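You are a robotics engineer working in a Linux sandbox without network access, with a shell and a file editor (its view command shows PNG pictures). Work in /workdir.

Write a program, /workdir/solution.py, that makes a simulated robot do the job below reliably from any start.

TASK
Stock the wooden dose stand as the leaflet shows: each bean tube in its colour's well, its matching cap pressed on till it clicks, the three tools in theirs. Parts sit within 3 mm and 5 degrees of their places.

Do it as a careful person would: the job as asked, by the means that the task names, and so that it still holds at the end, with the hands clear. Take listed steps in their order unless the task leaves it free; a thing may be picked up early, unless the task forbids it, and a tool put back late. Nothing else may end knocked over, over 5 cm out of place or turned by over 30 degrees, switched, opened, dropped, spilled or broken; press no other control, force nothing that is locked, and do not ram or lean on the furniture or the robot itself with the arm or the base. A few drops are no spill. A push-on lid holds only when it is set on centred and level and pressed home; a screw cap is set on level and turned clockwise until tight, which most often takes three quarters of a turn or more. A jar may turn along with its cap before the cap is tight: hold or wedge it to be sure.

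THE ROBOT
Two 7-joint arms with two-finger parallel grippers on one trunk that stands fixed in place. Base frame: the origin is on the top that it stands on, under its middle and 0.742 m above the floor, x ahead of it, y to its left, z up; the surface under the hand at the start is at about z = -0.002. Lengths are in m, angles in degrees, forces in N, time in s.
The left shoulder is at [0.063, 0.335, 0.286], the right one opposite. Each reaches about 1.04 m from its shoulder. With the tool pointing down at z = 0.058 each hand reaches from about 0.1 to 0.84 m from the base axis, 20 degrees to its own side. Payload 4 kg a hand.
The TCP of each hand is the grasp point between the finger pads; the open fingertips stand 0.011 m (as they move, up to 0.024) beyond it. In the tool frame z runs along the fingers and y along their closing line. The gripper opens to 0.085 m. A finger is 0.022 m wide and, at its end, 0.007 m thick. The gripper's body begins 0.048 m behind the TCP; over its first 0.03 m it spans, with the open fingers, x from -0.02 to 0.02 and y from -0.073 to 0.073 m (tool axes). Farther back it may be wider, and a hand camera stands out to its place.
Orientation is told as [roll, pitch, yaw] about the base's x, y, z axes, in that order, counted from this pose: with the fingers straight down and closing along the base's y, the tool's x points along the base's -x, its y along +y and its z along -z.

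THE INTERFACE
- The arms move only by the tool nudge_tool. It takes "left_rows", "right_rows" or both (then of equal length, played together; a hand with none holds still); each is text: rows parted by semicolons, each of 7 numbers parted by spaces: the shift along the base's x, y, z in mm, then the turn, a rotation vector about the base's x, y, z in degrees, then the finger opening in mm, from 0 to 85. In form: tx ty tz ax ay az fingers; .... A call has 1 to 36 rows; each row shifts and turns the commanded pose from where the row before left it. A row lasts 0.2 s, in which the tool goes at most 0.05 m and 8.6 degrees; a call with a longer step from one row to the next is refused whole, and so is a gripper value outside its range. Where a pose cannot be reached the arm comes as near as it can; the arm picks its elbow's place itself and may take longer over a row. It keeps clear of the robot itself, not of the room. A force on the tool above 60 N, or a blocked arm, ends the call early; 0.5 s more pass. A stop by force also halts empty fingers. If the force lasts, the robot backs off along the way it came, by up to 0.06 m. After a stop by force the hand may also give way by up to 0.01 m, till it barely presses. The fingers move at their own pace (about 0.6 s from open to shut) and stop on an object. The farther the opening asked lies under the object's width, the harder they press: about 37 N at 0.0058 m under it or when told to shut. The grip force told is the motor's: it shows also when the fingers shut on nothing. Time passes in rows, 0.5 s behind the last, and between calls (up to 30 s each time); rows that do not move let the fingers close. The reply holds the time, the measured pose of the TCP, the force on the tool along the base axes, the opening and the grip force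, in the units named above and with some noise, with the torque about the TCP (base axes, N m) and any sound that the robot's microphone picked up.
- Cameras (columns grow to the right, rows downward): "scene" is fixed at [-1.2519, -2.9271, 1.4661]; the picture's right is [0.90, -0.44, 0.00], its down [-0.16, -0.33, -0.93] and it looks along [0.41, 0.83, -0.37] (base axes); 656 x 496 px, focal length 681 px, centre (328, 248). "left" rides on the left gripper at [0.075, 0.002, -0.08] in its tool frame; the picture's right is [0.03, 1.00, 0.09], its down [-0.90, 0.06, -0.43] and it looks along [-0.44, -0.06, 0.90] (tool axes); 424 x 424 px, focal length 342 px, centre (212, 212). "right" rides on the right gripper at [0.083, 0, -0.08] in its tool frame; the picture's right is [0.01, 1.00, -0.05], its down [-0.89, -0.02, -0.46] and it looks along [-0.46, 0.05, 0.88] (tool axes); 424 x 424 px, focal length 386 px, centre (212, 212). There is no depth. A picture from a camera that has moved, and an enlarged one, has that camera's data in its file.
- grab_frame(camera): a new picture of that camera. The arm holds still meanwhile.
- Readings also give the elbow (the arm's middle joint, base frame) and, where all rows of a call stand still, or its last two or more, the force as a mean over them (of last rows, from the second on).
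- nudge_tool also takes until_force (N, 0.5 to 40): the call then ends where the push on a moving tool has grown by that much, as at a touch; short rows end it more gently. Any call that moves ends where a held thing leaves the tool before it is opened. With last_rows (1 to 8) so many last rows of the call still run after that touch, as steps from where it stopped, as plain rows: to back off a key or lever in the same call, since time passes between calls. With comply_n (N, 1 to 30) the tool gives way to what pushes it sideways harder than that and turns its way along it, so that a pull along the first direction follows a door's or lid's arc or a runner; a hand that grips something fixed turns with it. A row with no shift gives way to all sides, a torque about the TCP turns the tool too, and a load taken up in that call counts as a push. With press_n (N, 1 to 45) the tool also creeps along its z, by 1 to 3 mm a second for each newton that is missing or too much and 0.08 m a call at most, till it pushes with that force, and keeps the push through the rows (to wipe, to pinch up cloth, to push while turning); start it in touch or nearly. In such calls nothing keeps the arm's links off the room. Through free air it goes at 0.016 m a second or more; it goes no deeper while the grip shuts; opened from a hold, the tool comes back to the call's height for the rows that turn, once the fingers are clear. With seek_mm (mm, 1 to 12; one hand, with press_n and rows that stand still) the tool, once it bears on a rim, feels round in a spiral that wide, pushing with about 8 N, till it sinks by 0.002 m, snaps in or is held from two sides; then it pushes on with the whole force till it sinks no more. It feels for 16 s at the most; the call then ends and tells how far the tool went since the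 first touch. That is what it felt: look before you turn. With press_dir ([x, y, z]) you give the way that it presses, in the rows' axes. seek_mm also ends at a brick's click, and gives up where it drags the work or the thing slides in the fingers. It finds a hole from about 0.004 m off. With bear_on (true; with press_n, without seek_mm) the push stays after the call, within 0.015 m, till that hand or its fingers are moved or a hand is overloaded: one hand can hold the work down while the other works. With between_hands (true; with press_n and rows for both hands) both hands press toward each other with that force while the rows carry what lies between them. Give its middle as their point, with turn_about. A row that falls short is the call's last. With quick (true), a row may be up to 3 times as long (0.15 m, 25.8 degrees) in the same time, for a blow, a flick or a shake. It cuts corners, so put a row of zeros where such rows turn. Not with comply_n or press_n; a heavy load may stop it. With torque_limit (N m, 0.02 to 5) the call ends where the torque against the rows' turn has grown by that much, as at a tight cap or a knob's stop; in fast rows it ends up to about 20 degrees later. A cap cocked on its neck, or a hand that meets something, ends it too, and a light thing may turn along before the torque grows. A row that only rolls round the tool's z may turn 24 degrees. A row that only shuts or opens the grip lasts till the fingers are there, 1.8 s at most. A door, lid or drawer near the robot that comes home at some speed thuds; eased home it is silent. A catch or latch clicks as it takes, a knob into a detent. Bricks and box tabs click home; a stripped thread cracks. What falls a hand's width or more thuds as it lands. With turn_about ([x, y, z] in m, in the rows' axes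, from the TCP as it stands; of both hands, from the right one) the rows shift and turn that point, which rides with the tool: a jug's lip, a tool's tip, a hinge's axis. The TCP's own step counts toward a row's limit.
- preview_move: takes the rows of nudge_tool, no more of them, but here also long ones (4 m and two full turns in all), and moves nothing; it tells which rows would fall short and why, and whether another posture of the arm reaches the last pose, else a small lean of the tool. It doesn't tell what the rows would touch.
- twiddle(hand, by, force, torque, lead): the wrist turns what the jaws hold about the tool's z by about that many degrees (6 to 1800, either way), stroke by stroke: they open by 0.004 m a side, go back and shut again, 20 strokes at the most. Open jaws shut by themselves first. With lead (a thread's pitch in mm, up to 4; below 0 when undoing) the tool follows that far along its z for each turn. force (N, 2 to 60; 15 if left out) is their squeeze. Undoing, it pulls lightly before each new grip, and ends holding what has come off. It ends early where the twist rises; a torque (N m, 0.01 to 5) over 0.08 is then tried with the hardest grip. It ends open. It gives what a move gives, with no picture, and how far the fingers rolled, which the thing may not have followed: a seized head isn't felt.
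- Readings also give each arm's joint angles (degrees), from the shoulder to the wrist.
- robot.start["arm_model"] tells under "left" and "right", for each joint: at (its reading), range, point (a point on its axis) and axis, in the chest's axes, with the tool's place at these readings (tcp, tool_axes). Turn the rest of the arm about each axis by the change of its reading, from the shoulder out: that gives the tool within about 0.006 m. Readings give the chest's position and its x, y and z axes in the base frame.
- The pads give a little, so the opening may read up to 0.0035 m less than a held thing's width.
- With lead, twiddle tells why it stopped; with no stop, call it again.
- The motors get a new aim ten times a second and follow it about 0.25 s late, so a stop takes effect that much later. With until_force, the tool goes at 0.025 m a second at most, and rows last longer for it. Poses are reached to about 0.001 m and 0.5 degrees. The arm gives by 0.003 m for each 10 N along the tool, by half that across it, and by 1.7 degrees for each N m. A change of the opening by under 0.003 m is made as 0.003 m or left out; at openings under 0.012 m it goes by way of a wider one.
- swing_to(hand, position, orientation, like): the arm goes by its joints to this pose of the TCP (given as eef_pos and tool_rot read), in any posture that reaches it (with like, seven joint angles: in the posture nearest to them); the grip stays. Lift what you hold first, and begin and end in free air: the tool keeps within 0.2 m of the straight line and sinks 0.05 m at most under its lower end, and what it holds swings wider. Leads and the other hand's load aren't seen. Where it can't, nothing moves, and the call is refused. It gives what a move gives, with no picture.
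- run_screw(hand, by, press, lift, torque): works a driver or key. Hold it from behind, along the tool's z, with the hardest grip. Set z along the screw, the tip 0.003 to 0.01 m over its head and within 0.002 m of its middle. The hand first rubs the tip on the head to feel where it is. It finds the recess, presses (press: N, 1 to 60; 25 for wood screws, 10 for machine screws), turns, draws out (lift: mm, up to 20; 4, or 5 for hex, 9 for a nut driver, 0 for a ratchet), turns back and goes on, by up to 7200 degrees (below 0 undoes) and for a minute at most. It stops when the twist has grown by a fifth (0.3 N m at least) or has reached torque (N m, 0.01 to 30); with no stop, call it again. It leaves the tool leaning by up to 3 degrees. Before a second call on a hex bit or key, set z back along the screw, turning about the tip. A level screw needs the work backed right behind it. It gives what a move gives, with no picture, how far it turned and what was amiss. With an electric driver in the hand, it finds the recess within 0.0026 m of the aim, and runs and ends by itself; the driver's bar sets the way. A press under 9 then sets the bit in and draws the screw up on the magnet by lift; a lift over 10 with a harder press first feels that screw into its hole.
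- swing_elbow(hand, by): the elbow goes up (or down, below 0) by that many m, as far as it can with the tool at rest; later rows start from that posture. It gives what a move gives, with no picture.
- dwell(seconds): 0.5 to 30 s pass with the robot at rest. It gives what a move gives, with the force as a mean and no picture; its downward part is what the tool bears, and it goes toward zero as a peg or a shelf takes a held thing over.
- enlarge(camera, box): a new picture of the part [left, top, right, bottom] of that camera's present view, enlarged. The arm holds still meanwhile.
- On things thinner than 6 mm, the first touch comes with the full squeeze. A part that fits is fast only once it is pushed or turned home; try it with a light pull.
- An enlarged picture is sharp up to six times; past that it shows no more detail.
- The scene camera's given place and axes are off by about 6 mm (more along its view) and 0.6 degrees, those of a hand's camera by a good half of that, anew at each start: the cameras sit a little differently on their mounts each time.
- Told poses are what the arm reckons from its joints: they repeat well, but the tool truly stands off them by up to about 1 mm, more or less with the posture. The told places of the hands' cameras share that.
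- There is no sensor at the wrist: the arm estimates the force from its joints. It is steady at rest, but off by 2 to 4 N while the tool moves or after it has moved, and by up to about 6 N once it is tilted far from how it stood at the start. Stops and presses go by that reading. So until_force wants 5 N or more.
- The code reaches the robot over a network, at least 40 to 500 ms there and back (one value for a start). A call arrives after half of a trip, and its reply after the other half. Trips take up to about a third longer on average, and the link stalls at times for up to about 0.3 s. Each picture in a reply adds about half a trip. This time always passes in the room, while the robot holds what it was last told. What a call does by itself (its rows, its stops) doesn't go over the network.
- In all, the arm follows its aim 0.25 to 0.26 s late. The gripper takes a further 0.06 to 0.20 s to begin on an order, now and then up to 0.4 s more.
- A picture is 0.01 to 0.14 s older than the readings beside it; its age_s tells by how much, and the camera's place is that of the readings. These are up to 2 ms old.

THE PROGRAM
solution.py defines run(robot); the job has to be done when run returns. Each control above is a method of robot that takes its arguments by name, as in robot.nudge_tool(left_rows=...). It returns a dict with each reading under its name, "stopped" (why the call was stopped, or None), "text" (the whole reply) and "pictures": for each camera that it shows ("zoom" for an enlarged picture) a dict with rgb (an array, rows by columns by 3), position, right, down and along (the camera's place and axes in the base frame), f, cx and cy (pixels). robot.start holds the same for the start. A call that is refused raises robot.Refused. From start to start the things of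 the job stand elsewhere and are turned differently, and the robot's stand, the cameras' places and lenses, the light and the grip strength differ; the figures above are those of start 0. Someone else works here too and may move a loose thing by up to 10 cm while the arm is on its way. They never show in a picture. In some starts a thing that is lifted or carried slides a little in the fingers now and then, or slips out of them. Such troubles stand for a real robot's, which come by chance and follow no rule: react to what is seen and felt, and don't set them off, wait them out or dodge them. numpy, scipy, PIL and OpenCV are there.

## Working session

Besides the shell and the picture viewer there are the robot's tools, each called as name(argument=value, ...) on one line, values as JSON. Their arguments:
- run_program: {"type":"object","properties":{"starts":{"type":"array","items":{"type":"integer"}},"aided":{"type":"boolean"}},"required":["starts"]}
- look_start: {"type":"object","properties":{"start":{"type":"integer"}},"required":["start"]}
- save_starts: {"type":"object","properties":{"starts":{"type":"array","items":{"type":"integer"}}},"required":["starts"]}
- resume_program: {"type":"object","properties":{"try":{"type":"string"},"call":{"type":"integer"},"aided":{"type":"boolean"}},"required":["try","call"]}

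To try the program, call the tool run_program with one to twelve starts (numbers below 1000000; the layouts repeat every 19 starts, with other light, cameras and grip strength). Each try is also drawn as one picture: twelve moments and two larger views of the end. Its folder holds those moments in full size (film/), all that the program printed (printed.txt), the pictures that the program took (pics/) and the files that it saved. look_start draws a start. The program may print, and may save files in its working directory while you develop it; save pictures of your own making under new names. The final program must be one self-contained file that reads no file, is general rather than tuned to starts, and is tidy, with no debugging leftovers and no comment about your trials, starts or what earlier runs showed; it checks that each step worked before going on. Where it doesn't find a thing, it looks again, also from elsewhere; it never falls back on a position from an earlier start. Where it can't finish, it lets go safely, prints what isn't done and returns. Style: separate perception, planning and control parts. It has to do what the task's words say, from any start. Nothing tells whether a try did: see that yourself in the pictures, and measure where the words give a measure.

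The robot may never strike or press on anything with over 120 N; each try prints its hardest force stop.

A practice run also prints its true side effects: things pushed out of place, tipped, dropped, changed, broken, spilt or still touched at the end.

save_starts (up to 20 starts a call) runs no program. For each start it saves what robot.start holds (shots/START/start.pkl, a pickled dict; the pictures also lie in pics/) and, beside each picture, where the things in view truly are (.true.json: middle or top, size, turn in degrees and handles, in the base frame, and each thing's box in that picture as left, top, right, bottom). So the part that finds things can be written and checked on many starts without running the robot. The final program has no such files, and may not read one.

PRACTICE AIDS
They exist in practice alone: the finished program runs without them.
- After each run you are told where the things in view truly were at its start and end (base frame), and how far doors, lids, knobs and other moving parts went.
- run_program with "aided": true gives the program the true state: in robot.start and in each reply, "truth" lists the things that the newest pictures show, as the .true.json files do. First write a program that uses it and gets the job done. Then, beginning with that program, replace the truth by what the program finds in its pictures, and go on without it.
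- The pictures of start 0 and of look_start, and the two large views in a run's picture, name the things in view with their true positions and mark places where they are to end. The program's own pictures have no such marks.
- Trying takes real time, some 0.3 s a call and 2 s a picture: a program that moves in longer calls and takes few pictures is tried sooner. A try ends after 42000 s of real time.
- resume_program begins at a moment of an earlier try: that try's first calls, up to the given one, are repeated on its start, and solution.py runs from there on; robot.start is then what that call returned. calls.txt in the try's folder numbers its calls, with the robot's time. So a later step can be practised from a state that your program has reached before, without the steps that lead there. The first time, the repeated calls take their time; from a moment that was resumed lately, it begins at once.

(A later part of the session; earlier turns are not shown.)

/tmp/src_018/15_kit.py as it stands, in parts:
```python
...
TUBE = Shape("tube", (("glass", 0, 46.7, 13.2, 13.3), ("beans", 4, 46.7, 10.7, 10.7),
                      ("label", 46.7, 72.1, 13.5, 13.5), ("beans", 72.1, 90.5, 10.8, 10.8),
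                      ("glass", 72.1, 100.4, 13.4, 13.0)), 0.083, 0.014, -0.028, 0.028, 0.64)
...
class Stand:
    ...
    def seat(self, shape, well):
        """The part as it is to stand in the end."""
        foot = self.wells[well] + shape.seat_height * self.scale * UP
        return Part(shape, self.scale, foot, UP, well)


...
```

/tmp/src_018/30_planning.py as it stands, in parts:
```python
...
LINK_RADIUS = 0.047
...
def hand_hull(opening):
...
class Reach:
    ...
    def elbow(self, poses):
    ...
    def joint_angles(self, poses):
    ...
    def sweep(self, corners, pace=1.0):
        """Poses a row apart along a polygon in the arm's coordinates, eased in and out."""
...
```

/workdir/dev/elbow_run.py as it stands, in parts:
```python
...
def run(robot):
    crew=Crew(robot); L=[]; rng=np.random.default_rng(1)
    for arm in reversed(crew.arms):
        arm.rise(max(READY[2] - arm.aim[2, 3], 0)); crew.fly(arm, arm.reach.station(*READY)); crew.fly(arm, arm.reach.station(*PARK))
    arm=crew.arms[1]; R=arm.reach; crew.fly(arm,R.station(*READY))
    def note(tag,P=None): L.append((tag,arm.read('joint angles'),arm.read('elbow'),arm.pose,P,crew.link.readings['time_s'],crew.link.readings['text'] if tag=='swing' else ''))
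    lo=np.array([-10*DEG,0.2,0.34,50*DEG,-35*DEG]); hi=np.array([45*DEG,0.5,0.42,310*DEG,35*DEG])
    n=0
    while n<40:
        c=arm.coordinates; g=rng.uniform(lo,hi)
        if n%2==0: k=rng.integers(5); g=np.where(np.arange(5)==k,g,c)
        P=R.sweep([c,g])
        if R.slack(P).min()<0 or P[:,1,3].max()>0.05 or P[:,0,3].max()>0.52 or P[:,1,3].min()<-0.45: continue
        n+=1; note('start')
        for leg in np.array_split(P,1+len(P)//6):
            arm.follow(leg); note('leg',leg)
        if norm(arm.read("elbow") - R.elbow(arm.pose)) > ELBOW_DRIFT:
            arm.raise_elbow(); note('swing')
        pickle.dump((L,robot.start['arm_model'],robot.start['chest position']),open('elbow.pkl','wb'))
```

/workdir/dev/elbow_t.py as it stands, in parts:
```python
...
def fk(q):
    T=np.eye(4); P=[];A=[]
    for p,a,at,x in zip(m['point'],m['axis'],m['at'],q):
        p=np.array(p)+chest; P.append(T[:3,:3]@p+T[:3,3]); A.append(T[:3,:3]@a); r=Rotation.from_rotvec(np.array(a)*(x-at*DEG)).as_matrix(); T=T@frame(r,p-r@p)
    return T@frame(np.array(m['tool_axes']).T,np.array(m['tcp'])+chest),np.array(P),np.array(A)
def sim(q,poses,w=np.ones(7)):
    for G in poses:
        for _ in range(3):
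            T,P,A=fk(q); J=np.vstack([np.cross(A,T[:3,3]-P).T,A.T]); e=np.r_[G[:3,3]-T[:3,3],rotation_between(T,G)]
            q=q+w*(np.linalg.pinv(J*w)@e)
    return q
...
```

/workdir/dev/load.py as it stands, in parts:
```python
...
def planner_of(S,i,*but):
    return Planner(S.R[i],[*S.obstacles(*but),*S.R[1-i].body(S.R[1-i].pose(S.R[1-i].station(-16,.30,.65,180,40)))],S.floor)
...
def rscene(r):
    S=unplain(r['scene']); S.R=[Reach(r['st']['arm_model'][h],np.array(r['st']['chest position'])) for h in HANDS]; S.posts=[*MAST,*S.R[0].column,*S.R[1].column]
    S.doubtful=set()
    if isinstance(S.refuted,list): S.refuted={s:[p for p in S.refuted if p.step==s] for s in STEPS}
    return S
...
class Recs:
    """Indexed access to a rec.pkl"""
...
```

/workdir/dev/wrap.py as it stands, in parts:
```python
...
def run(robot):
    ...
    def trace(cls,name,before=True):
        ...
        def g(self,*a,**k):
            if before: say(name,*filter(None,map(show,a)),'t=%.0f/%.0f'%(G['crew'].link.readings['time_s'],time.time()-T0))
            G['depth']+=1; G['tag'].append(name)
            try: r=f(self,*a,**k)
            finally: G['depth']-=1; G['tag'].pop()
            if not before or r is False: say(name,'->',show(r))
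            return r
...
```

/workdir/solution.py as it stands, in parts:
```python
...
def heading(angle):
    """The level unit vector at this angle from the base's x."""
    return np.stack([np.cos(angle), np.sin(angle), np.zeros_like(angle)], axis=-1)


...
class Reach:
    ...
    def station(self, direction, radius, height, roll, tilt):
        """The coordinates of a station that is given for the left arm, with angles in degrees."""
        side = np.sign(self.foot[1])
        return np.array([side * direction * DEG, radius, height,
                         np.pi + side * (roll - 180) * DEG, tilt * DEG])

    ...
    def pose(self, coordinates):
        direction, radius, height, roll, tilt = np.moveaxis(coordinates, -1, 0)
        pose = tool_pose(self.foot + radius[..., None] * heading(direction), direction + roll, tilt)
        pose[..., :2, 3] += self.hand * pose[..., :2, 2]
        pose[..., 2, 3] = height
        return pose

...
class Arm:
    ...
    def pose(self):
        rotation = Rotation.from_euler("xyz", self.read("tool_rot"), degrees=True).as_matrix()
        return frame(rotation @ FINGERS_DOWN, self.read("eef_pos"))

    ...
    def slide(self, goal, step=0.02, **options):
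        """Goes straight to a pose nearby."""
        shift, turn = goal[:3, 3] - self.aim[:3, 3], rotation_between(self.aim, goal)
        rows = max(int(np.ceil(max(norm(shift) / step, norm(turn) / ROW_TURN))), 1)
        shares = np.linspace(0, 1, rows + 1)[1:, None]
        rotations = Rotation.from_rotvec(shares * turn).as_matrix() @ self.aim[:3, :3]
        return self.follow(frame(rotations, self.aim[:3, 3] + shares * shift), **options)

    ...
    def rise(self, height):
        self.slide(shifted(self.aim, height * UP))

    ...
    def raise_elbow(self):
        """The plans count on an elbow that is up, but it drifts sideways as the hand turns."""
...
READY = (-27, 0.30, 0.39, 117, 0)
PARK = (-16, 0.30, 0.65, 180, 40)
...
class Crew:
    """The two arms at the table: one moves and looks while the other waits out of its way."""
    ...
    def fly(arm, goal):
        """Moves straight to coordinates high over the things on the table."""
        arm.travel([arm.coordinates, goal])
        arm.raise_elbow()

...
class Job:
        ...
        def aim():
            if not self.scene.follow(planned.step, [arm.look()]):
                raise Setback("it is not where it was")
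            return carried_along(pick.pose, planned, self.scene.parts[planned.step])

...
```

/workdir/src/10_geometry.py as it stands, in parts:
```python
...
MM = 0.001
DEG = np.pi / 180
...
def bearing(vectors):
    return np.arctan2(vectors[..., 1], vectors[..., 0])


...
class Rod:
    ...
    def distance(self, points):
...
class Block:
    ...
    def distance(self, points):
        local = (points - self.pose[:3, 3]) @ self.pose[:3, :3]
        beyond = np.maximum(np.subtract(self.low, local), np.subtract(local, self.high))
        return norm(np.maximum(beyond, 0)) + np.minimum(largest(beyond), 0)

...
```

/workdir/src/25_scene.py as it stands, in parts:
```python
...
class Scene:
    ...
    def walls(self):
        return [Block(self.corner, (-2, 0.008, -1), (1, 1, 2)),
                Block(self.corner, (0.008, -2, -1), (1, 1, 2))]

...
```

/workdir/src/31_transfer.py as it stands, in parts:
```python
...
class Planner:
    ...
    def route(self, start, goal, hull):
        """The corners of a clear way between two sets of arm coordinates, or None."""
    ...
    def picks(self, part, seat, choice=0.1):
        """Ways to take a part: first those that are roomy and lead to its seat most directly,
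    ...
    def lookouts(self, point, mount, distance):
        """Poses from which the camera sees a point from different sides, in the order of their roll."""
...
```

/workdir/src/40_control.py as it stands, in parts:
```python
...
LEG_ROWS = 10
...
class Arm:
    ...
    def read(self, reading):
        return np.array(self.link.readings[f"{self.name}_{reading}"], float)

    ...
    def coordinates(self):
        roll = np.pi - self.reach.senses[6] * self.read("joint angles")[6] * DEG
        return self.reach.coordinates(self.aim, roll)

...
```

```bash
cd /workdir && cat > /tmp/t.py <<'E'
__name__='x'; exec(open('/workdir/dev/elbow_t.py').read())
def replay(name,n,n2,goal=None,step=None):
    global m,R,chest
    Rr=Recs(name); r=Rr[n]; S=rscene(Rr[n2]); m=r['st']['arm_model']['left']; chest=np.array(r['st']['chest position']); R=S.R[0]; P=planner_of(S,0)
    print([(k,Rr[k]['hand']) for k in range(n-3,n+3)],'corner',S.corner[:3,3].round(3),bearing(S.corner[:3,0])/DEG)
    goal=goal(S,P,r); c=P.route(R.coordinates(r['pose']),R.coordinates(goal),hand_hull(0.085)); print((np.array(c)/[DEG,MM,MM,DEG,DEG]).round())
    poses=R.sweep(c); 
    for leg in np.array_split(poses,1+len(poses)//LEG_ROWS):
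        q=R.joint_angles(leg[0])
        for G in leg:
            q=sim(q,[G]); e=fk(q)[1][3]; print('%.0f/%.0f'%((S.walls[0].distance(R.elbow(G))-LINK_RADIUS)/MM,(S.walls[0].distance(e)-LINK_RADIUS)/MM),end=' ')
        print((q/DEG).round(),e.round(2))
replay('019_51',169,170,lambda S,P,r:P.lookouts(np.array([0.646,0.25,0.011]),r['mount'],0.26)[0])
replay('019_50',105,105,lambda S,P,r:planner_of(S,0,(TUBE,2)).picks(S.parts[TUBE,2],S.stand.seat(TUBE,2))[0].above)
E
python3 /tmp/t.py
```

```text
[(166, 'left'), (167, 'left'), (168, 'left'), (169, 'left'), (170, 'left'), (171, 'left')] corner [ 0.703  0.41  -0.003] -1.0
[[-11. 412. 288. 317.  -0.]
 [-29. 319. 348. 273.  23.]
 [ -1. 432. 167. 163.  24.]]
72/66 73/66 74/65 73/64 72/63 70/61 68/58 64/56 [  18.    4.   -8.  100.   20.   81. -105.] [0.09 0.33 0.71]
60/56 58/53 61/56 67/62 71/67 74/71 76/73 [ 19.  11.   2. 105.  23.  49. -61.] [0.14 0.31 0.7 ]
77/72 76/68 74/60 70/47 65/29 58/7 54/-6 [-14.  30. -22. 103.  10.  26.   6.] [0.26 0.38 0.65]
[(102, 'right'), (103, 'right'), (104, 'right'), (105, 'right'), (106, 'left'), (107, 'left')] corner [ 0.698  0.343 -0.008] -5.5
[[-54. 406. 152. 294.   1.]
 [-54. 406. 202. 294.   1.]
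 [ -4. 523. 202. 136.  -0.]
 [ -4. 523. 139. 136.  -0.]]
157/153 146/142 141/137 141/136 139/133 136/128 132/122 [ 39.  23.  -4.  98.   2.  59. -77.] [0.19 0.23 0.67]
128/123 122/114 115/104 107/93 98/80 88/66 76/51 [11. 31. -9. 86.  5. 64.  0.] [0.27 0.29 0.65]
64/59 52/42 38/24 31/15 31/15 30/14 30/14 [ 2. 38. -4. 85.  3. 57. 41.] [0.32 0.33 0.62]
```

```bash
cd /workdir && cat > /tmp/w.py <<'E'

def run(robot):
    crew=Crew(robot)
    for arm in reversed(crew.arms):
        arm.rise(max(READY[2] - arm.aim[2, 3], 0)); crew.fly(arm, arm.reach.station(*READY)); crew.fly(arm, arm.reach.station(*PARK))
    arm=crew.arms[0]; R=arm.reach; n=heading((90-5.5)*DEG); c=np.array([0.698,0.343,0])
    for b,r,z,r0,d in ((-8,0.5,0.3,310,-6),(-12,0.38,0.3,310,-6),(-30,0.2,0.36,50,6)):
        crew.fly(arm,R.station(-35,0.4,0.36,r0,0)); crew.fly(arm,R.station(b,r,z,r0,0)); G=[]
        try:
            for k in range(42):
                arm.slide(R.pose(R.station(b,r,z,r0+d*k,0))); G.append((c-arm.read('elbow'))@n/MM)
                if 'leant' in arm.link.readings['text']: print('leant'); break
        except Setback as e: print(str(e)[:90])
        print(b,r,len(G),np.round(G[0]),np.round(G[-4:]),arm.read('elbow').round(2)); arm.raise_elbow()
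E
cat src/*.py /tmp/w.py > solution.py
```

```text
(no output)
```

run_program(starts=[50], aided=true)

```text
start 50: the program ran to its end; ended at 122 s after 112 calls; force stops 0; side effects: none; picture: runs/022_start50/film.png
truly, at the start (base frame, m): bean tube middle [0.347, 0.308, 0.041], turned -1.0 degrees; bean tube middle [0.391, 0.094, 0.041], turned 177.0 degrees; bean tube middle [0.149, 0.168, 0.041], turned -121.0 degrees; bean tube middle [0.412, 0.02, 0.041], turned -42.0 degrees; bean tube middle [0.153, 0.083, 0.041], turned -95.0 degrees; bean mister middle [0.362, 0.209, 0.037], turned 152.0 degrees; grinder brush middle [0.461, 0.147, 0.05], turned 23.0 degrees; dosing funnel middle [0.576, 0.165, 0.016], turned 42.0 degrees; tube cap middle [0.176, -0.3, 0.0], turned 178.0 degrees; tube cap middle [0.352, -0.242, 0.0], turned -121.0 degrees; tube cap middle [0.276, -0.3, 0.0], turned 121.0 degrees; tube cap middle [0.321, -0.354, 0.0], turned -47.0 degrees; leaflet middle [0.534, -0.12, 0.128], turned -95.0 degrees; tube holder middle [0.36, 0.183, 0.004], turned -95.0 degrees; dose stand middle [0.262, -0.046, 0.012], turned -93.0 degrees
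truly, at the end (base frame, m): bean tube middle [0.347, 0.308, 0.041], turned -1.0 degrees; bean tube middle [0.391, 0.094, 0.041], turned 177.0 degrees; bean tube middle [0.149, 0.168, 0.041], turned -121.0 degrees; bean tube middle [0.412, 0.02, 0.041], turned -42.0 degrees; bean tube middle [0.153, 0.083, 0.041], turned -95.0 degrees; bean mister middle [0.362, 0.209, 0.037], turned 152.0 degrees; grinder brush middle [0.461, 0.147, 0.05], turned 23.0 degrees; dosing funnel middle [0.576, 0.165, 0.016], turned 42.0 degrees; tube cap middle [0.176, -0.3, 0.0], turned 178.0 degrees; tube cap middle [0.352, -0.242, 0.0], turned -121.0 degrees; tube cap middle [0.276, -0.3, 0.0], turned 121.0 degrees; tube holder middle [0.36, 0.183, 0.004], turned -95.0 degrees; dose stand middle [0.262, -0.046, 0.012], turned -93.0 degrees
stopped in row 1 (left hand): the arm was blocked (upper arm on something outside); the co
-8 0.5 4 81.0 [81. 76. 73. 72.] [0.25 0.32 0.66]
-12 0.38 42 89.0 [56. 55. 54. 53.] [0.15 0.34 0.7 ]
-30 0.2 42 19.0 [145. 151. 158. 165.] [-0.08  0.25  0.67]
```

```bash
cd /workdir && ls && wc -l src/*.py && ls runs dev
```

```text
dev
pics
runs
shots
solution.py
src
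start0
  198 src/10_geometry.py
  160 src/15_kit.py
  120 src/20_perception.py
  154 src/21_stand.py
   98 src/22_room.py
  290 src/23_parts.py
   16 src/24_clutter.py
  208 src/25_scene.py
  161 src/30_planning.py
  235 src/31_transfer.py
  160 src/40_control.py
  384 src/50_job.py
 2184 total
dev:
build.sh
cache
cal.py
capdata.py
close.py
cmp.py
cover.py
data
ed.py
elbow_run.py
elbow_t.py
ep.py
eps
eps_t.py
follow_t.py
inhand.py
ins.py
lg.sh
lib0.py
lite.py
load.py
m0.png
m1.png
m2.png
meas.py
mkeps.py
mont.py
phys_run.py
plan2.py
plantest.py
prof.py
restsim.py
room.pkl
room.py
s.png
scene_t.py
sheet.py
show.py
sm.py
src_018
srch.py
stand_t.py
survey_run.py
true.pkl
two.sh
wrap.py

runs:
002_start1
003_start0
004_start0
006_start0
007_start0
008_start5
009_start0
009_start11
009_start12
009_start14
009_start16
009_start4
009_start5
009_start6
013_start0
014_start20
014_start21
014_start25
014_start28
014_start32
014_start33
014_start34
014_start35
015_start0
016_start20
016_start21
016_start33
017_start40
017_start41
017_start43
017_start44
018_start45
018_start46
018_start47
018_start48
019_start49
019_start50
019_start51
019_start52
019_start53
019_start54
020_start50
021_start50
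022_start50
```

```bash
cd /workdir && cat src/10_geometry.py src/15_kit.py src/30_planning.py
```

```text
"""Stock the dose stand with its bean tubes, their caps and the three tools.

The file has five parts: geometry and the shapes of the kit, perception, planning, control, and
the job that ties them together. Lengths are in metres and angles in radians; poses are 4 x 4
matrices in the base frame, and most functions take stacks of them.
"""
import itertools
import re
from contextlib import contextmanager
from dataclasses import dataclass, replace
from functools import cached_property, lru_cache

import cv2
import numpy as np
from scipy import ndimage
from scipy.spatial import cKDTree
from scipy.spatial.transform import Rotation

# ==================================================================================================
# Geometry
# ==================================================================================================

MM = 0.001
DEG = np.pi / 180
UP = np.array([0.0, 0.0, 1.0])
FINGERS_DOWN = np.diag([-1.0, 1.0, -1.0])
HANDS = ("left", "right")


def norm(vectors):
    return np.sqrt(dot(vectors, vectors))


def dot(first, second):
    return np.einsum("...i,...i->...", first, second)


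def largest(vectors):
    return np.maximum(np.maximum(vectors[..., 0], vectors[..., 1]), vectors[..., 2])


def unit(vectors):
    return vectors / np.maximum(norm(vectors), 1e-9)[..., None]


def wrap(angle):
    return (angle + np.pi) % (2 * np.pi) - np.pi


def heading(angle):
    """The level unit vector at this angle from the base's x."""
    return np.stack([np.cos(angle), np.sin(angle), np.zeros_like(angle)], axis=-1)


def bearing(vectors):
    return np.arctan2(vectors[..., 1], vectors[..., 0])


def angle_between(first, second):
    return np.arccos(np.clip(dot(unit(first), unit(second)), -1, 1))


def angle_about(axis, first, second):
    return np.arctan2(dot(np.cross(first, second), axis), dot(first, second))


def circle(axis, count=12):
    """Unit vectors all round an axis."""
    around = heading(np.linspace(0, 2 * np.pi, count, endpoint=False))
    return around[:, :2] @ np.linalg.svd(axis[None])[2][1:]


def lattice(*axes):
    """All combinations of the given values, one to a row."""
    return np.stack(np.meshgrid(*axes, indexing="ij"), axis=-1).reshape(-1, len(axes))


def frame(rotation=np.eye(3), position=(0.0, 0.0, 0.0)):
    position = np.asarray(position, float)
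    pose = np.zeros(np.broadcast_shapes(rotation.shape[:-2], position.shape[:-1]) + (4, 4))
    pose[..., :3, :3] = rotation
    pose[..., :3, 3] = position
    pose[..., 3, 3] = 1
    return pose


def turned(yaw, pitch=0.0):
    """The rotation by a pitch about y and then a yaw about z."""
    yaw, pitch = np.broadcast_arrays(yaw, pitch)
    angles = np.stack([pitch, yaw], axis=-1).reshape(-1, 2)
    return Rotation.from_euler("yz", angles).as_matrix().reshape(yaw.shape + (3, 3))


def tool_pose(position, yaw, tilt=0.0):
    """A tool pose with a level closing line; the camera looks along the heading of the yaw."""
    return frame(turned(yaw, tilt) @ FINGERS_DOWN, position)


def yaw_and_tilt(pose):
    yaw = bearing(pose[..., :3, 1]) - np.pi / 2
    fingers = pose[..., :3, 2]
    return yaw, np.arctan2(-dot(fingers, heading(yaw)), -fingers[..., 2])


def shifted(pose, shift):
    return frame(position=shift) @ pose


def transform(pose, points):
    return points @ np.swapaxes(pose[..., :3, :3], -1, -2) + pose[..., None, :3, 3]


def rotation_between(start, end):
    """The rotation vector, in base axes, that turns one pose into the other."""
    return Rotation.from_matrix(end[:3, :3] @ start[:3, :3].T).as_rotvec()


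@dataclass(eq=False)
class Rod:
    """A solid cylinder between two points."""
    start: np.ndarray
    end: np.ndarray
    radius: float

    def distance(self, points):
        axis = unit(self.end - self.start)
        offset = points - (self.start + self.end) / 2
        along = offset @ axis
        across = np.sqrt(np.maximum(dot(offset, offset) - along ** 2, 0)) - self.radius
        beyond = np.abs(along) - norm(self.end - self.start) / 2
        return (np.hypot(np.maximum(across, 0), np.maximum(beyond, 0))
                + np.minimum(np.maximum(across, beyond), 0))

    def points(self):
        """Points on both rims."""
        rim = self.radius * circle(self.end - self.start)
        return np.vstack([self.start + rim, self.end + rim])


@dataclass(eq=False)
class Block:
    """A solid box between two corners, given in the frame of its pose."""
    pose: np.ndarray
    low: tuple
    high: tuple

    def distance(self, points):
        local = (points - self.pose[:3, 3]) @ self.pose[:3, :3]
        beyond = np.maximum(np.subtract(self.low, local), np.subtract(local, self.high))
        return norm(np.maximum(beyond, 0)) + np.minimum(largest(beyond), 0)

    def points(self, step=np.inf):
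        """Points on the surface, at most this far apart; by default the corners."""
        counts = np.maximum(np.ceil(np.subtract(self.high, self.low) / step), 1).astype(int)
        share = lattice(*(np.linspace(0, 1, count + 1) for count in counts))
        share = share[((share == 0) | (share == 1)).any(axis=1)]
        return transform(self.pose, self.low + share * np.subtract(self.high, self.low))


class Cloud:
    """Things of unknown shape, as the points that they fill."""

    def __init__(self, points, radius):
        self.tree = cKDTree(points)
        self.radius = radius

    def distance(self, points):
        return self.tree.query(points, distance_upper_bound=0.12)[0] - self.radius

    def without(self, rod):
        """The cloud without its points in a rod and over it."""
        level = self.tree.data * (1, 1, 0) + (rod.start + rod.end) / 2 * UP
        return Cloud(self.tree.data[rod.distance(level) > 0.02], self.radius)


def finger_reach(opening):
    """How far the fingertips stand beyond the TCP; they swing forward on links as they shut."""
    return np.sqrt(0.0571 ** 2 - (opening / 2 - 0.0049) ** 2) - 0.0327


def finger_blocks(opening):
    """The pads, finger ends and links of both fingers, in the tool frame."""
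    tip, pad = finger_reach(opening), opening / 2
    knuckle, root = np.array([0, pad + 0.031, tip - 0.045]), np.array([0, 0.070, -0.070])
    link = unit(root - knuckle)
    link_pose = frame(np.column_stack([[1, 0, 0], link, np.cross([1, 0, 0], link)]), knuckle)
    blocks = []
    for side in (frame(), frame(turned(np.pi))):
        blocks += [
            Block(side, (-0.011, pad, tip - 0.007), (0.011, pad + 0.0075, tip)),
            Block(side, (-0.0115, pad, tip - 0.040), (0.0115, pad + 0.0145, tip - 0.007)),
            Block(side, (-0.018, pad, tip - 0.060), (0.018, pad + 0.013, tip - 0.039)),
            Block(side, (-0.0135, pad, tip - 0.055), (0.0135, pad + 0.027, tip - 0.041)),
            Block(side @ link_pose, (-0.0135, 0, -0.014), (0.0135, norm(root - knuckle), 0)),
        ]
    return blocks


# ==================================================================================================
# The kit, at its nominal size; the true size is measured on the stand
# ==================================================================================================

# The materials that parts are known by, the most telling first, and how much of each shows clearly.
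CUE_LEVELS = {"label": 0.5, "plastic": 0.85, "black": 0.9, "beans": 0.85, "wood": 0.5, "metal": 0.95}


@dataclass(frozen=True)
class Shape:
    """A kind of round part."""
    name: str
    sections: tuple       # each: material, bottom, top, lower radius, upper radius, in mm
    grip_height: float    # where it is pinched
    grip_depth: float     # how far the fingertips reach past that point
    seat_height: float    # where its foot ends up, from the stand's top
    seat_depth: float     # how far it slides into its seat
    clear_score: float    # what it scores in pictures that show it well

    @cached_property
    def profile(self):
        return np.array([section[1:] for section in self.sections]) * MM

    @cached_property
    def materials(self):
        return [section[0] for section in self.sections]

    @cached_property
    def cues(self):
        return [material for material in CUE_LEVELS if material in self.materials]

    @cached_property
    def cue_height(self):
        return self.profile[self.materials.index(self.cues[0]), :2].mean()

    @cached_property
    def height(self):
        return self.profile[:, 1].max()

    @cached_property
    def radius(self):
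        return self.profile[:, 2:].max()

    @cached_property
    def is_slender(self):
        return self.height > 4 * self.radius

    def radius_at(self, height):
        return max(np.interp(height, row[:2], row[2:], 0, 0) for row in self.profile)


TUBE = Shape("tube", (("glass", 0, 46.7, 13.2, 13.3), ("beans", 4, 46.7, 10.7, 10.7),
                      ("label", 46.7, 72.1, 13.5, 13.5), ("beans", 72.1, 90.5, 10.8, 10.8),
                      ("glass", 72.1, 100.4, 13.4, 13.0)), 0.083, 0.014, -0.028, 0.028, 0.64)
CAP = Shape("cap", (("plastic", 0, 16.1, 16.7, 15.8),), 0.009, 0.007, 0.062, 0.0095, 0.78)
MISTER = Shape("mister", (("metal", 0, 56.7, 8.55, 8.55), ("metal", 56.7, 67.3, 7.25, 7.2),
                          ("black", 67.3, 79.8, 5.6, 5.35)), 0.051, 0.005, -0.0265, 0.0265, 0.5)
BRUSH = Shape("brush", (("wood", 0, 68.7, 6.1, 6.1), ("metal", 68.7, 80.1, 6.5, 6.3),
                        ("black", 80.1, 105.2, 6.0, 8.2)), 0.075, 0.012, -0.0265, 0.0265, 0.54)
FUNNEL = Shape("funnel", (("metal", 0, 20.7, 11.05, 11.05), ("metal", 20.7, 35.7, 11.05, 23.8),
                          ("metal", 35.7, 47.5, 23.8, 23.8), ("hollow", 0, 20.7, 9.3, 9.3),
                          ("hollow", 20.7, 36.6, 9.3, 22.1), ("hollow", 36.6, 47.5, 22.1, 22.1)),
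               0.042, 0.007, -0.017, 0.017, 0.7)
CAP_BORE = 0.0135

COLOURS = ("red", "orange", "yellow", "green", "blue", "purple", "white")
WHITE = COLOURS.index("white")

# The leaflet's steps, as shape and well: each row's tubes and then their caps, at last the tools.
STEPS = ([(shape, well) for row in (range(5), (5, 6)) for shape in (TUBE, CAP) for well in row]
         + [(FUNNEL, 9), (BRUSH, 8), (MISTER, 7)])

STAND_HEIGHT = 0.0412
STAND_CORNERS = np.array([[-0.07345, -0.14315, -STAND_HEIGHT], [0.0601, 0.14315, 0.0]])
WELLS = lattice([0.03155, -0.03155], 0.0545 * np.arange(2, -3, -1), [0.0])
WELL_RADII = np.array([14.0] * 7 + [9.05, 6.6, 11.45]) * MM
RING_RADIUS = 0.0206


@dataclass
class Stand:
    """The dose stand: the middle of its top, with x toward the back row."""
    pose: np.ndarray
    scale: float = 1.0

    @property
    def wells(self):
        return transform(self.pose, WELLS * self.scale)

    @property
    def rings(self):
        """Points on the coloured ring round each tube's well."""
        return self.wells[:len(COLOURS), None] + 0.85 * RING_RADIUS * self.scale * circle(UP, 18)

    @property
    def table_height(self):
        return self.pose[2, 3] - STAND_HEIGHT * self.scale

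    @property
    def block(self):
        return Block(self.pose, *STAND_CORNERS * self.scale)

    def seat(self, shape, well):
        """The part as it is to stand in the end."""
        foot = self.wells[well] + shape.seat_height * self.scale * UP
        return Part(shape, self.scale, foot, UP, well)


@dataclass(eq=False)
class Part:
    """A part where it was last seen: the middle of its foot, and its axis from foot to top."""
    shape: Shape
    scale: float
    foot: np.ndarray
    axis: np.ndarray
    well: int

    def __getitem__(self, index):
        return replace(self, foot=self.foot[index], axis=self.axis[index])

    def at(self, height):
        """The point on the axis at this nominal height."""
        return self.foot + height * self.scale * self.axis

    @property
    def step(self):
        return self.shape, self.well

    @property
    def grip(self):
        return self.at(self.shape.grip_height)

    @property
    def middle(self):
        return self.at(self.shape.height / 2)

    @property
    def top(self):
        return self.at(self.shape.height)

    @property
    def radius(self):
        return self.shape.radius * self.scale

    @property
    def rod(self):
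        return Rod(self.foot, self.top, self.radius)

    @property
    def on_end(self):
        return abs(self.axis[2]) > np.cos(7 * DEG)

    def moved(self, pose):
        return replace(self, foot=pose[:3, :3] @ self.foot + pose[:3, 3],
                       axis=pose[:3, :3] @ self.axis)

    def distance_to(self, other):
        return np.maximum(norm(self.foot - other.foot), norm(self.top - other.top))


# ==================================================================================================
# Planning
# ==================================================================================================

FULL_OPENING = 0.085
LINK_RADIUS = 0.047
ROW_SHIFT = 0.042
ROW_TURN = 8 * DEG

MAST = (
    Rod(np.zeros(3), 0.085 * UP, 0.052),
    Block(frame(), (-0.12, -0.026, 0.08), (0.072, 0.036, 0.105)),
    Rod(np.array([-0.005, 0.0, 0.1]), np.array([-0.2, 0.01, 0.78]), 0.025),
)


@dataclass
class Hull:
    """Balls in the tool frame that stand for the hand and for what it holds."""
    centres: np.ndarray
    radii: np.ndarray

    def __add__(self, other):
        return Hull(np.vstack([self.centres, other.centres]), np.hstack([self.radii, other.radii]))

    @staticmethod
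    def around(points, radius):
        return Hull(points, np.full(len(points), radius))


@lru_cache(maxsize=None)
def hand_hull(opening):
    tool = frame()
    palm = Block(tool, (-0.02, -0.04, -0.1), (0.02, 0.04, -0.048))
    connector = Block(tool, (-0.055, -0.02, -0.125), (-0.03, 0.02, -0.082))
    camera = Block(tool, (0.063, -0.024, -0.12), (0.106, 0.024, -0.076))
    wrist_camera = Block(tool, (0.04, -0.046, -0.175), (0.08, 0.046, -0.13))
    hull = Hull.around(np.outer([-0.125, -0.15, -0.18, -0.21, -0.24], UP), 0.048)
    hull += Hull.around(np.outer([-0.275, -0.31], UP), 0.062)
    for block in (palm, connector, camera, wrist_camera):
        hull += Hull.around(block.points(0.025), 5 * MM)
    for block, step in zip(finger_blocks(opening), itertools.cycle((8, 12, 19, 14, 14))):
        hull += Hull.around(block.points(step * MM), step * MM / 10)
    return hull


def part_hull(part):
    heights = np.linspace(0, part.shape.height, 2 + int(part.shape.height / 0.012))
    rim = part.scale * circle(part.axis)
    return Hull.around(np.vstack([part.at(height) + part.shape.radius_at(height) * rim
                                  for height in heights]), MM)


def clearance(points, radii, obstacles):
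    """The least gap between any ball and any obstacle, for each stack of balls."""
    return np.min([(obstacle.distance(points) - radii).min(axis=-1) for obstacle in obstacles], 0)


class Reach:
    """What one arm can do with its elbow up."""

    def __init__(self, model, chest):
        joints = np.array(model["point"]) + chest
        self.foot = joints[0] * (1, 1, 0)
        self.shoulder = self.foot + joints[1, 2] * UP
        self.upper_arm = norm(joints[3] - joints[1])
        self.forearm = norm(joints[5] - joints[3])
        self.hand = norm(np.array(model["tcp"]) + chest - joints[5])
        self.limits = (np.array(model["range"])[:, 1] - (5, 5, 5, 2, 40, 5, 12)) * DEG
        outward = np.array([UP, joints[5] - joints[3], model["tool_axes"][2]])
        self.senses = np.ones(7)
        self.senses[[0, 4, 6]] = np.sign(dot(np.array(model["axis"])[[0, 4, 6]], outward))
        self.column = (Rod(self.foot, self.shoulder, 0.05),
                       Rod(self.shoulder - 0.07 * UP, self.shoulder + 0.05 * UP, 0.07),
                       Block(frame(position=self.foot), (-0.05, -0.05, 0), (0.05, 0.05, 0.002)))

    def station(self, direction, radius, height, roll, tilt):
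        """The coordinates of a station that is given for the left arm, with angles in degrees."""
        side = np.sign(self.foot[1])
        return np.array([side * direction * DEG, radius, height,
                         np.pi + side * (roll - 180) * DEG, tilt * DEG])

    def wrist(self, poses):
        return poses[..., :3, 3] - self.hand * poses[..., :3, 2]

    def elbow(self, poses):
        line = self.wrist(poses) - self.shoulder
        span = norm(line)
        along = (span ** 2 + self.upper_arm ** 2 - self.forearm ** 2) / (2 * span)
        rise = np.sqrt(np.maximum(self.upper_arm ** 2 - along ** 2, 0))
        line = unit(line)
        return (self.shoulder + along[..., None] * line
                + rise[..., None] * unit(UP - line[..., 2:] * line))

    def joint_angles(self, poses):
        wrist, elbow, fingers = self.wrist(poses), self.elbow(poses), poses[..., :3, 2]
        upper_arm, forearm = elbow - self.shoulder, unit(wrist - elbow)
        direction = bearing(wrist - self.foot)
        elbow_axis, wrist_axis = heading(direction + np.pi / 2), np.cross(forearm, fingers)
        return self.senses * np.stack([
            direction, angle_about(elbow_axis, UP, upper_arm), np.zeros_like(direction),
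            angle_between(upper_arm, forearm), angle_about(forearm, elbow_axis, wrist_axis),
            angle_between(forearm, fingers), angle_about(fingers, -wrist_axis, poses[..., :3, 1])], -1)

    def slack(self, poses):
        """The angle left before a joint comes near its end or the arm near a singular pose."""
        angles = np.abs(self.joint_angles(poses))
        return np.min([(self.limits - angles).min(axis=-1),
                       angles[..., 3] - 25 * DEG, angles[..., 5] - 14 * DEG,
                       angle_between(self.wrist(poses) - self.shoulder, UP) - 20 * DEG], axis=0)

    def clearance(self, poses, hull, obstacles):
        """The least gap of the hand, its load and the arm to the obstacles. The elbow strays from
        its planned place, so gaps count for less toward it."""
        wrist, elbow = self.wrist(poses)[..., None, :], self.elbow(poses)[..., None, :]
        shares = np.linspace(0.2, 1, 5)
        links = np.stack([end + shares[:, None] * (elbow - end) for end in (wrist, self.shoulder)], -2)
        foreign = [obstacle for obstacle in obstacles if obstacle not in self.column]
        arm = (clearance(links, LINK_RADIUS, foreign) / (2.5 * shares)).min(axis=-1)
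        return np.minimum(arm, clearance(transform(poses, hull.centres), hull.radii, obstacles))

    def body(self, pose):
        """The arm as an obstacle to the other one."""
        wrist, elbow, fingers = self.wrist(pose), self.elbow(pose), pose[:3, 2]
        return [*self.column, Rod(self.shoulder, elbow, 0.08), Rod(elbow, wrist, 0.08),
                Rod(wrist - 0.06 * fingers, pose[:3, 3] + 0.03 * fingers, 0.08),
                Block(pose, (0, -0.06, -0.19), (0.12, 0.06, -0.06))]

    def coordinates(self, pose, roll=np.pi):
        """Bearing and radius of the wrist, height of the TCP, roll (nearest to this) and tilt."""
        offset = self.wrist(pose) - self.foot
        yaw, tilt = yaw_and_tilt(pose)
        roll = roll + wrap(yaw - bearing(offset) - roll)
        return np.stack([bearing(offset), norm(offset[..., :2]), pose[..., 2, 3], roll, tilt], -1)

    def pose(self, coordinates):
        direction, radius, height, roll, tilt = np.moveaxis(coordinates, -1, 0)
        pose = tool_pose(self.foot + radius[..., None] * heading(direction), direction + roll, tilt)
        pose[..., :2, 3] += self.hand * pose[..., :2, 2]
        pose[..., 2, 3] = height
        return pose

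    def sweep(self, corners, pace=1.0):
        """Poses a row apart along a polygon in the arm's coordinates, eased in and out."""
        poses = []
        for start, end in zip(corners, corners[1:]):
            fine = self.pose(np.linspace(start, end, 9))
            rows = 8 * max(max(norm(b[:3, 3] - a[:3, 3]) / ROW_SHIFT,
                               norm(rotation_between(a, b)) / ROW_TURN)
                           for a, b in zip(fine, fine[1:]))
            if rows > 0.01 or not poses:
                poses.extend(self.pose(start + eased(rows / pace)[:, None] * (end - start)))
        return np.array(poses)


def eased(rows):
    """Shares of a way that is so many full rows long, with a half step at either end."""
    steps = np.r_[0.5, np.ones(max(int(np.ceil(rows)) - 1, 0)), 0.5]
    return np.cumsum(steps) / steps.sum()
```

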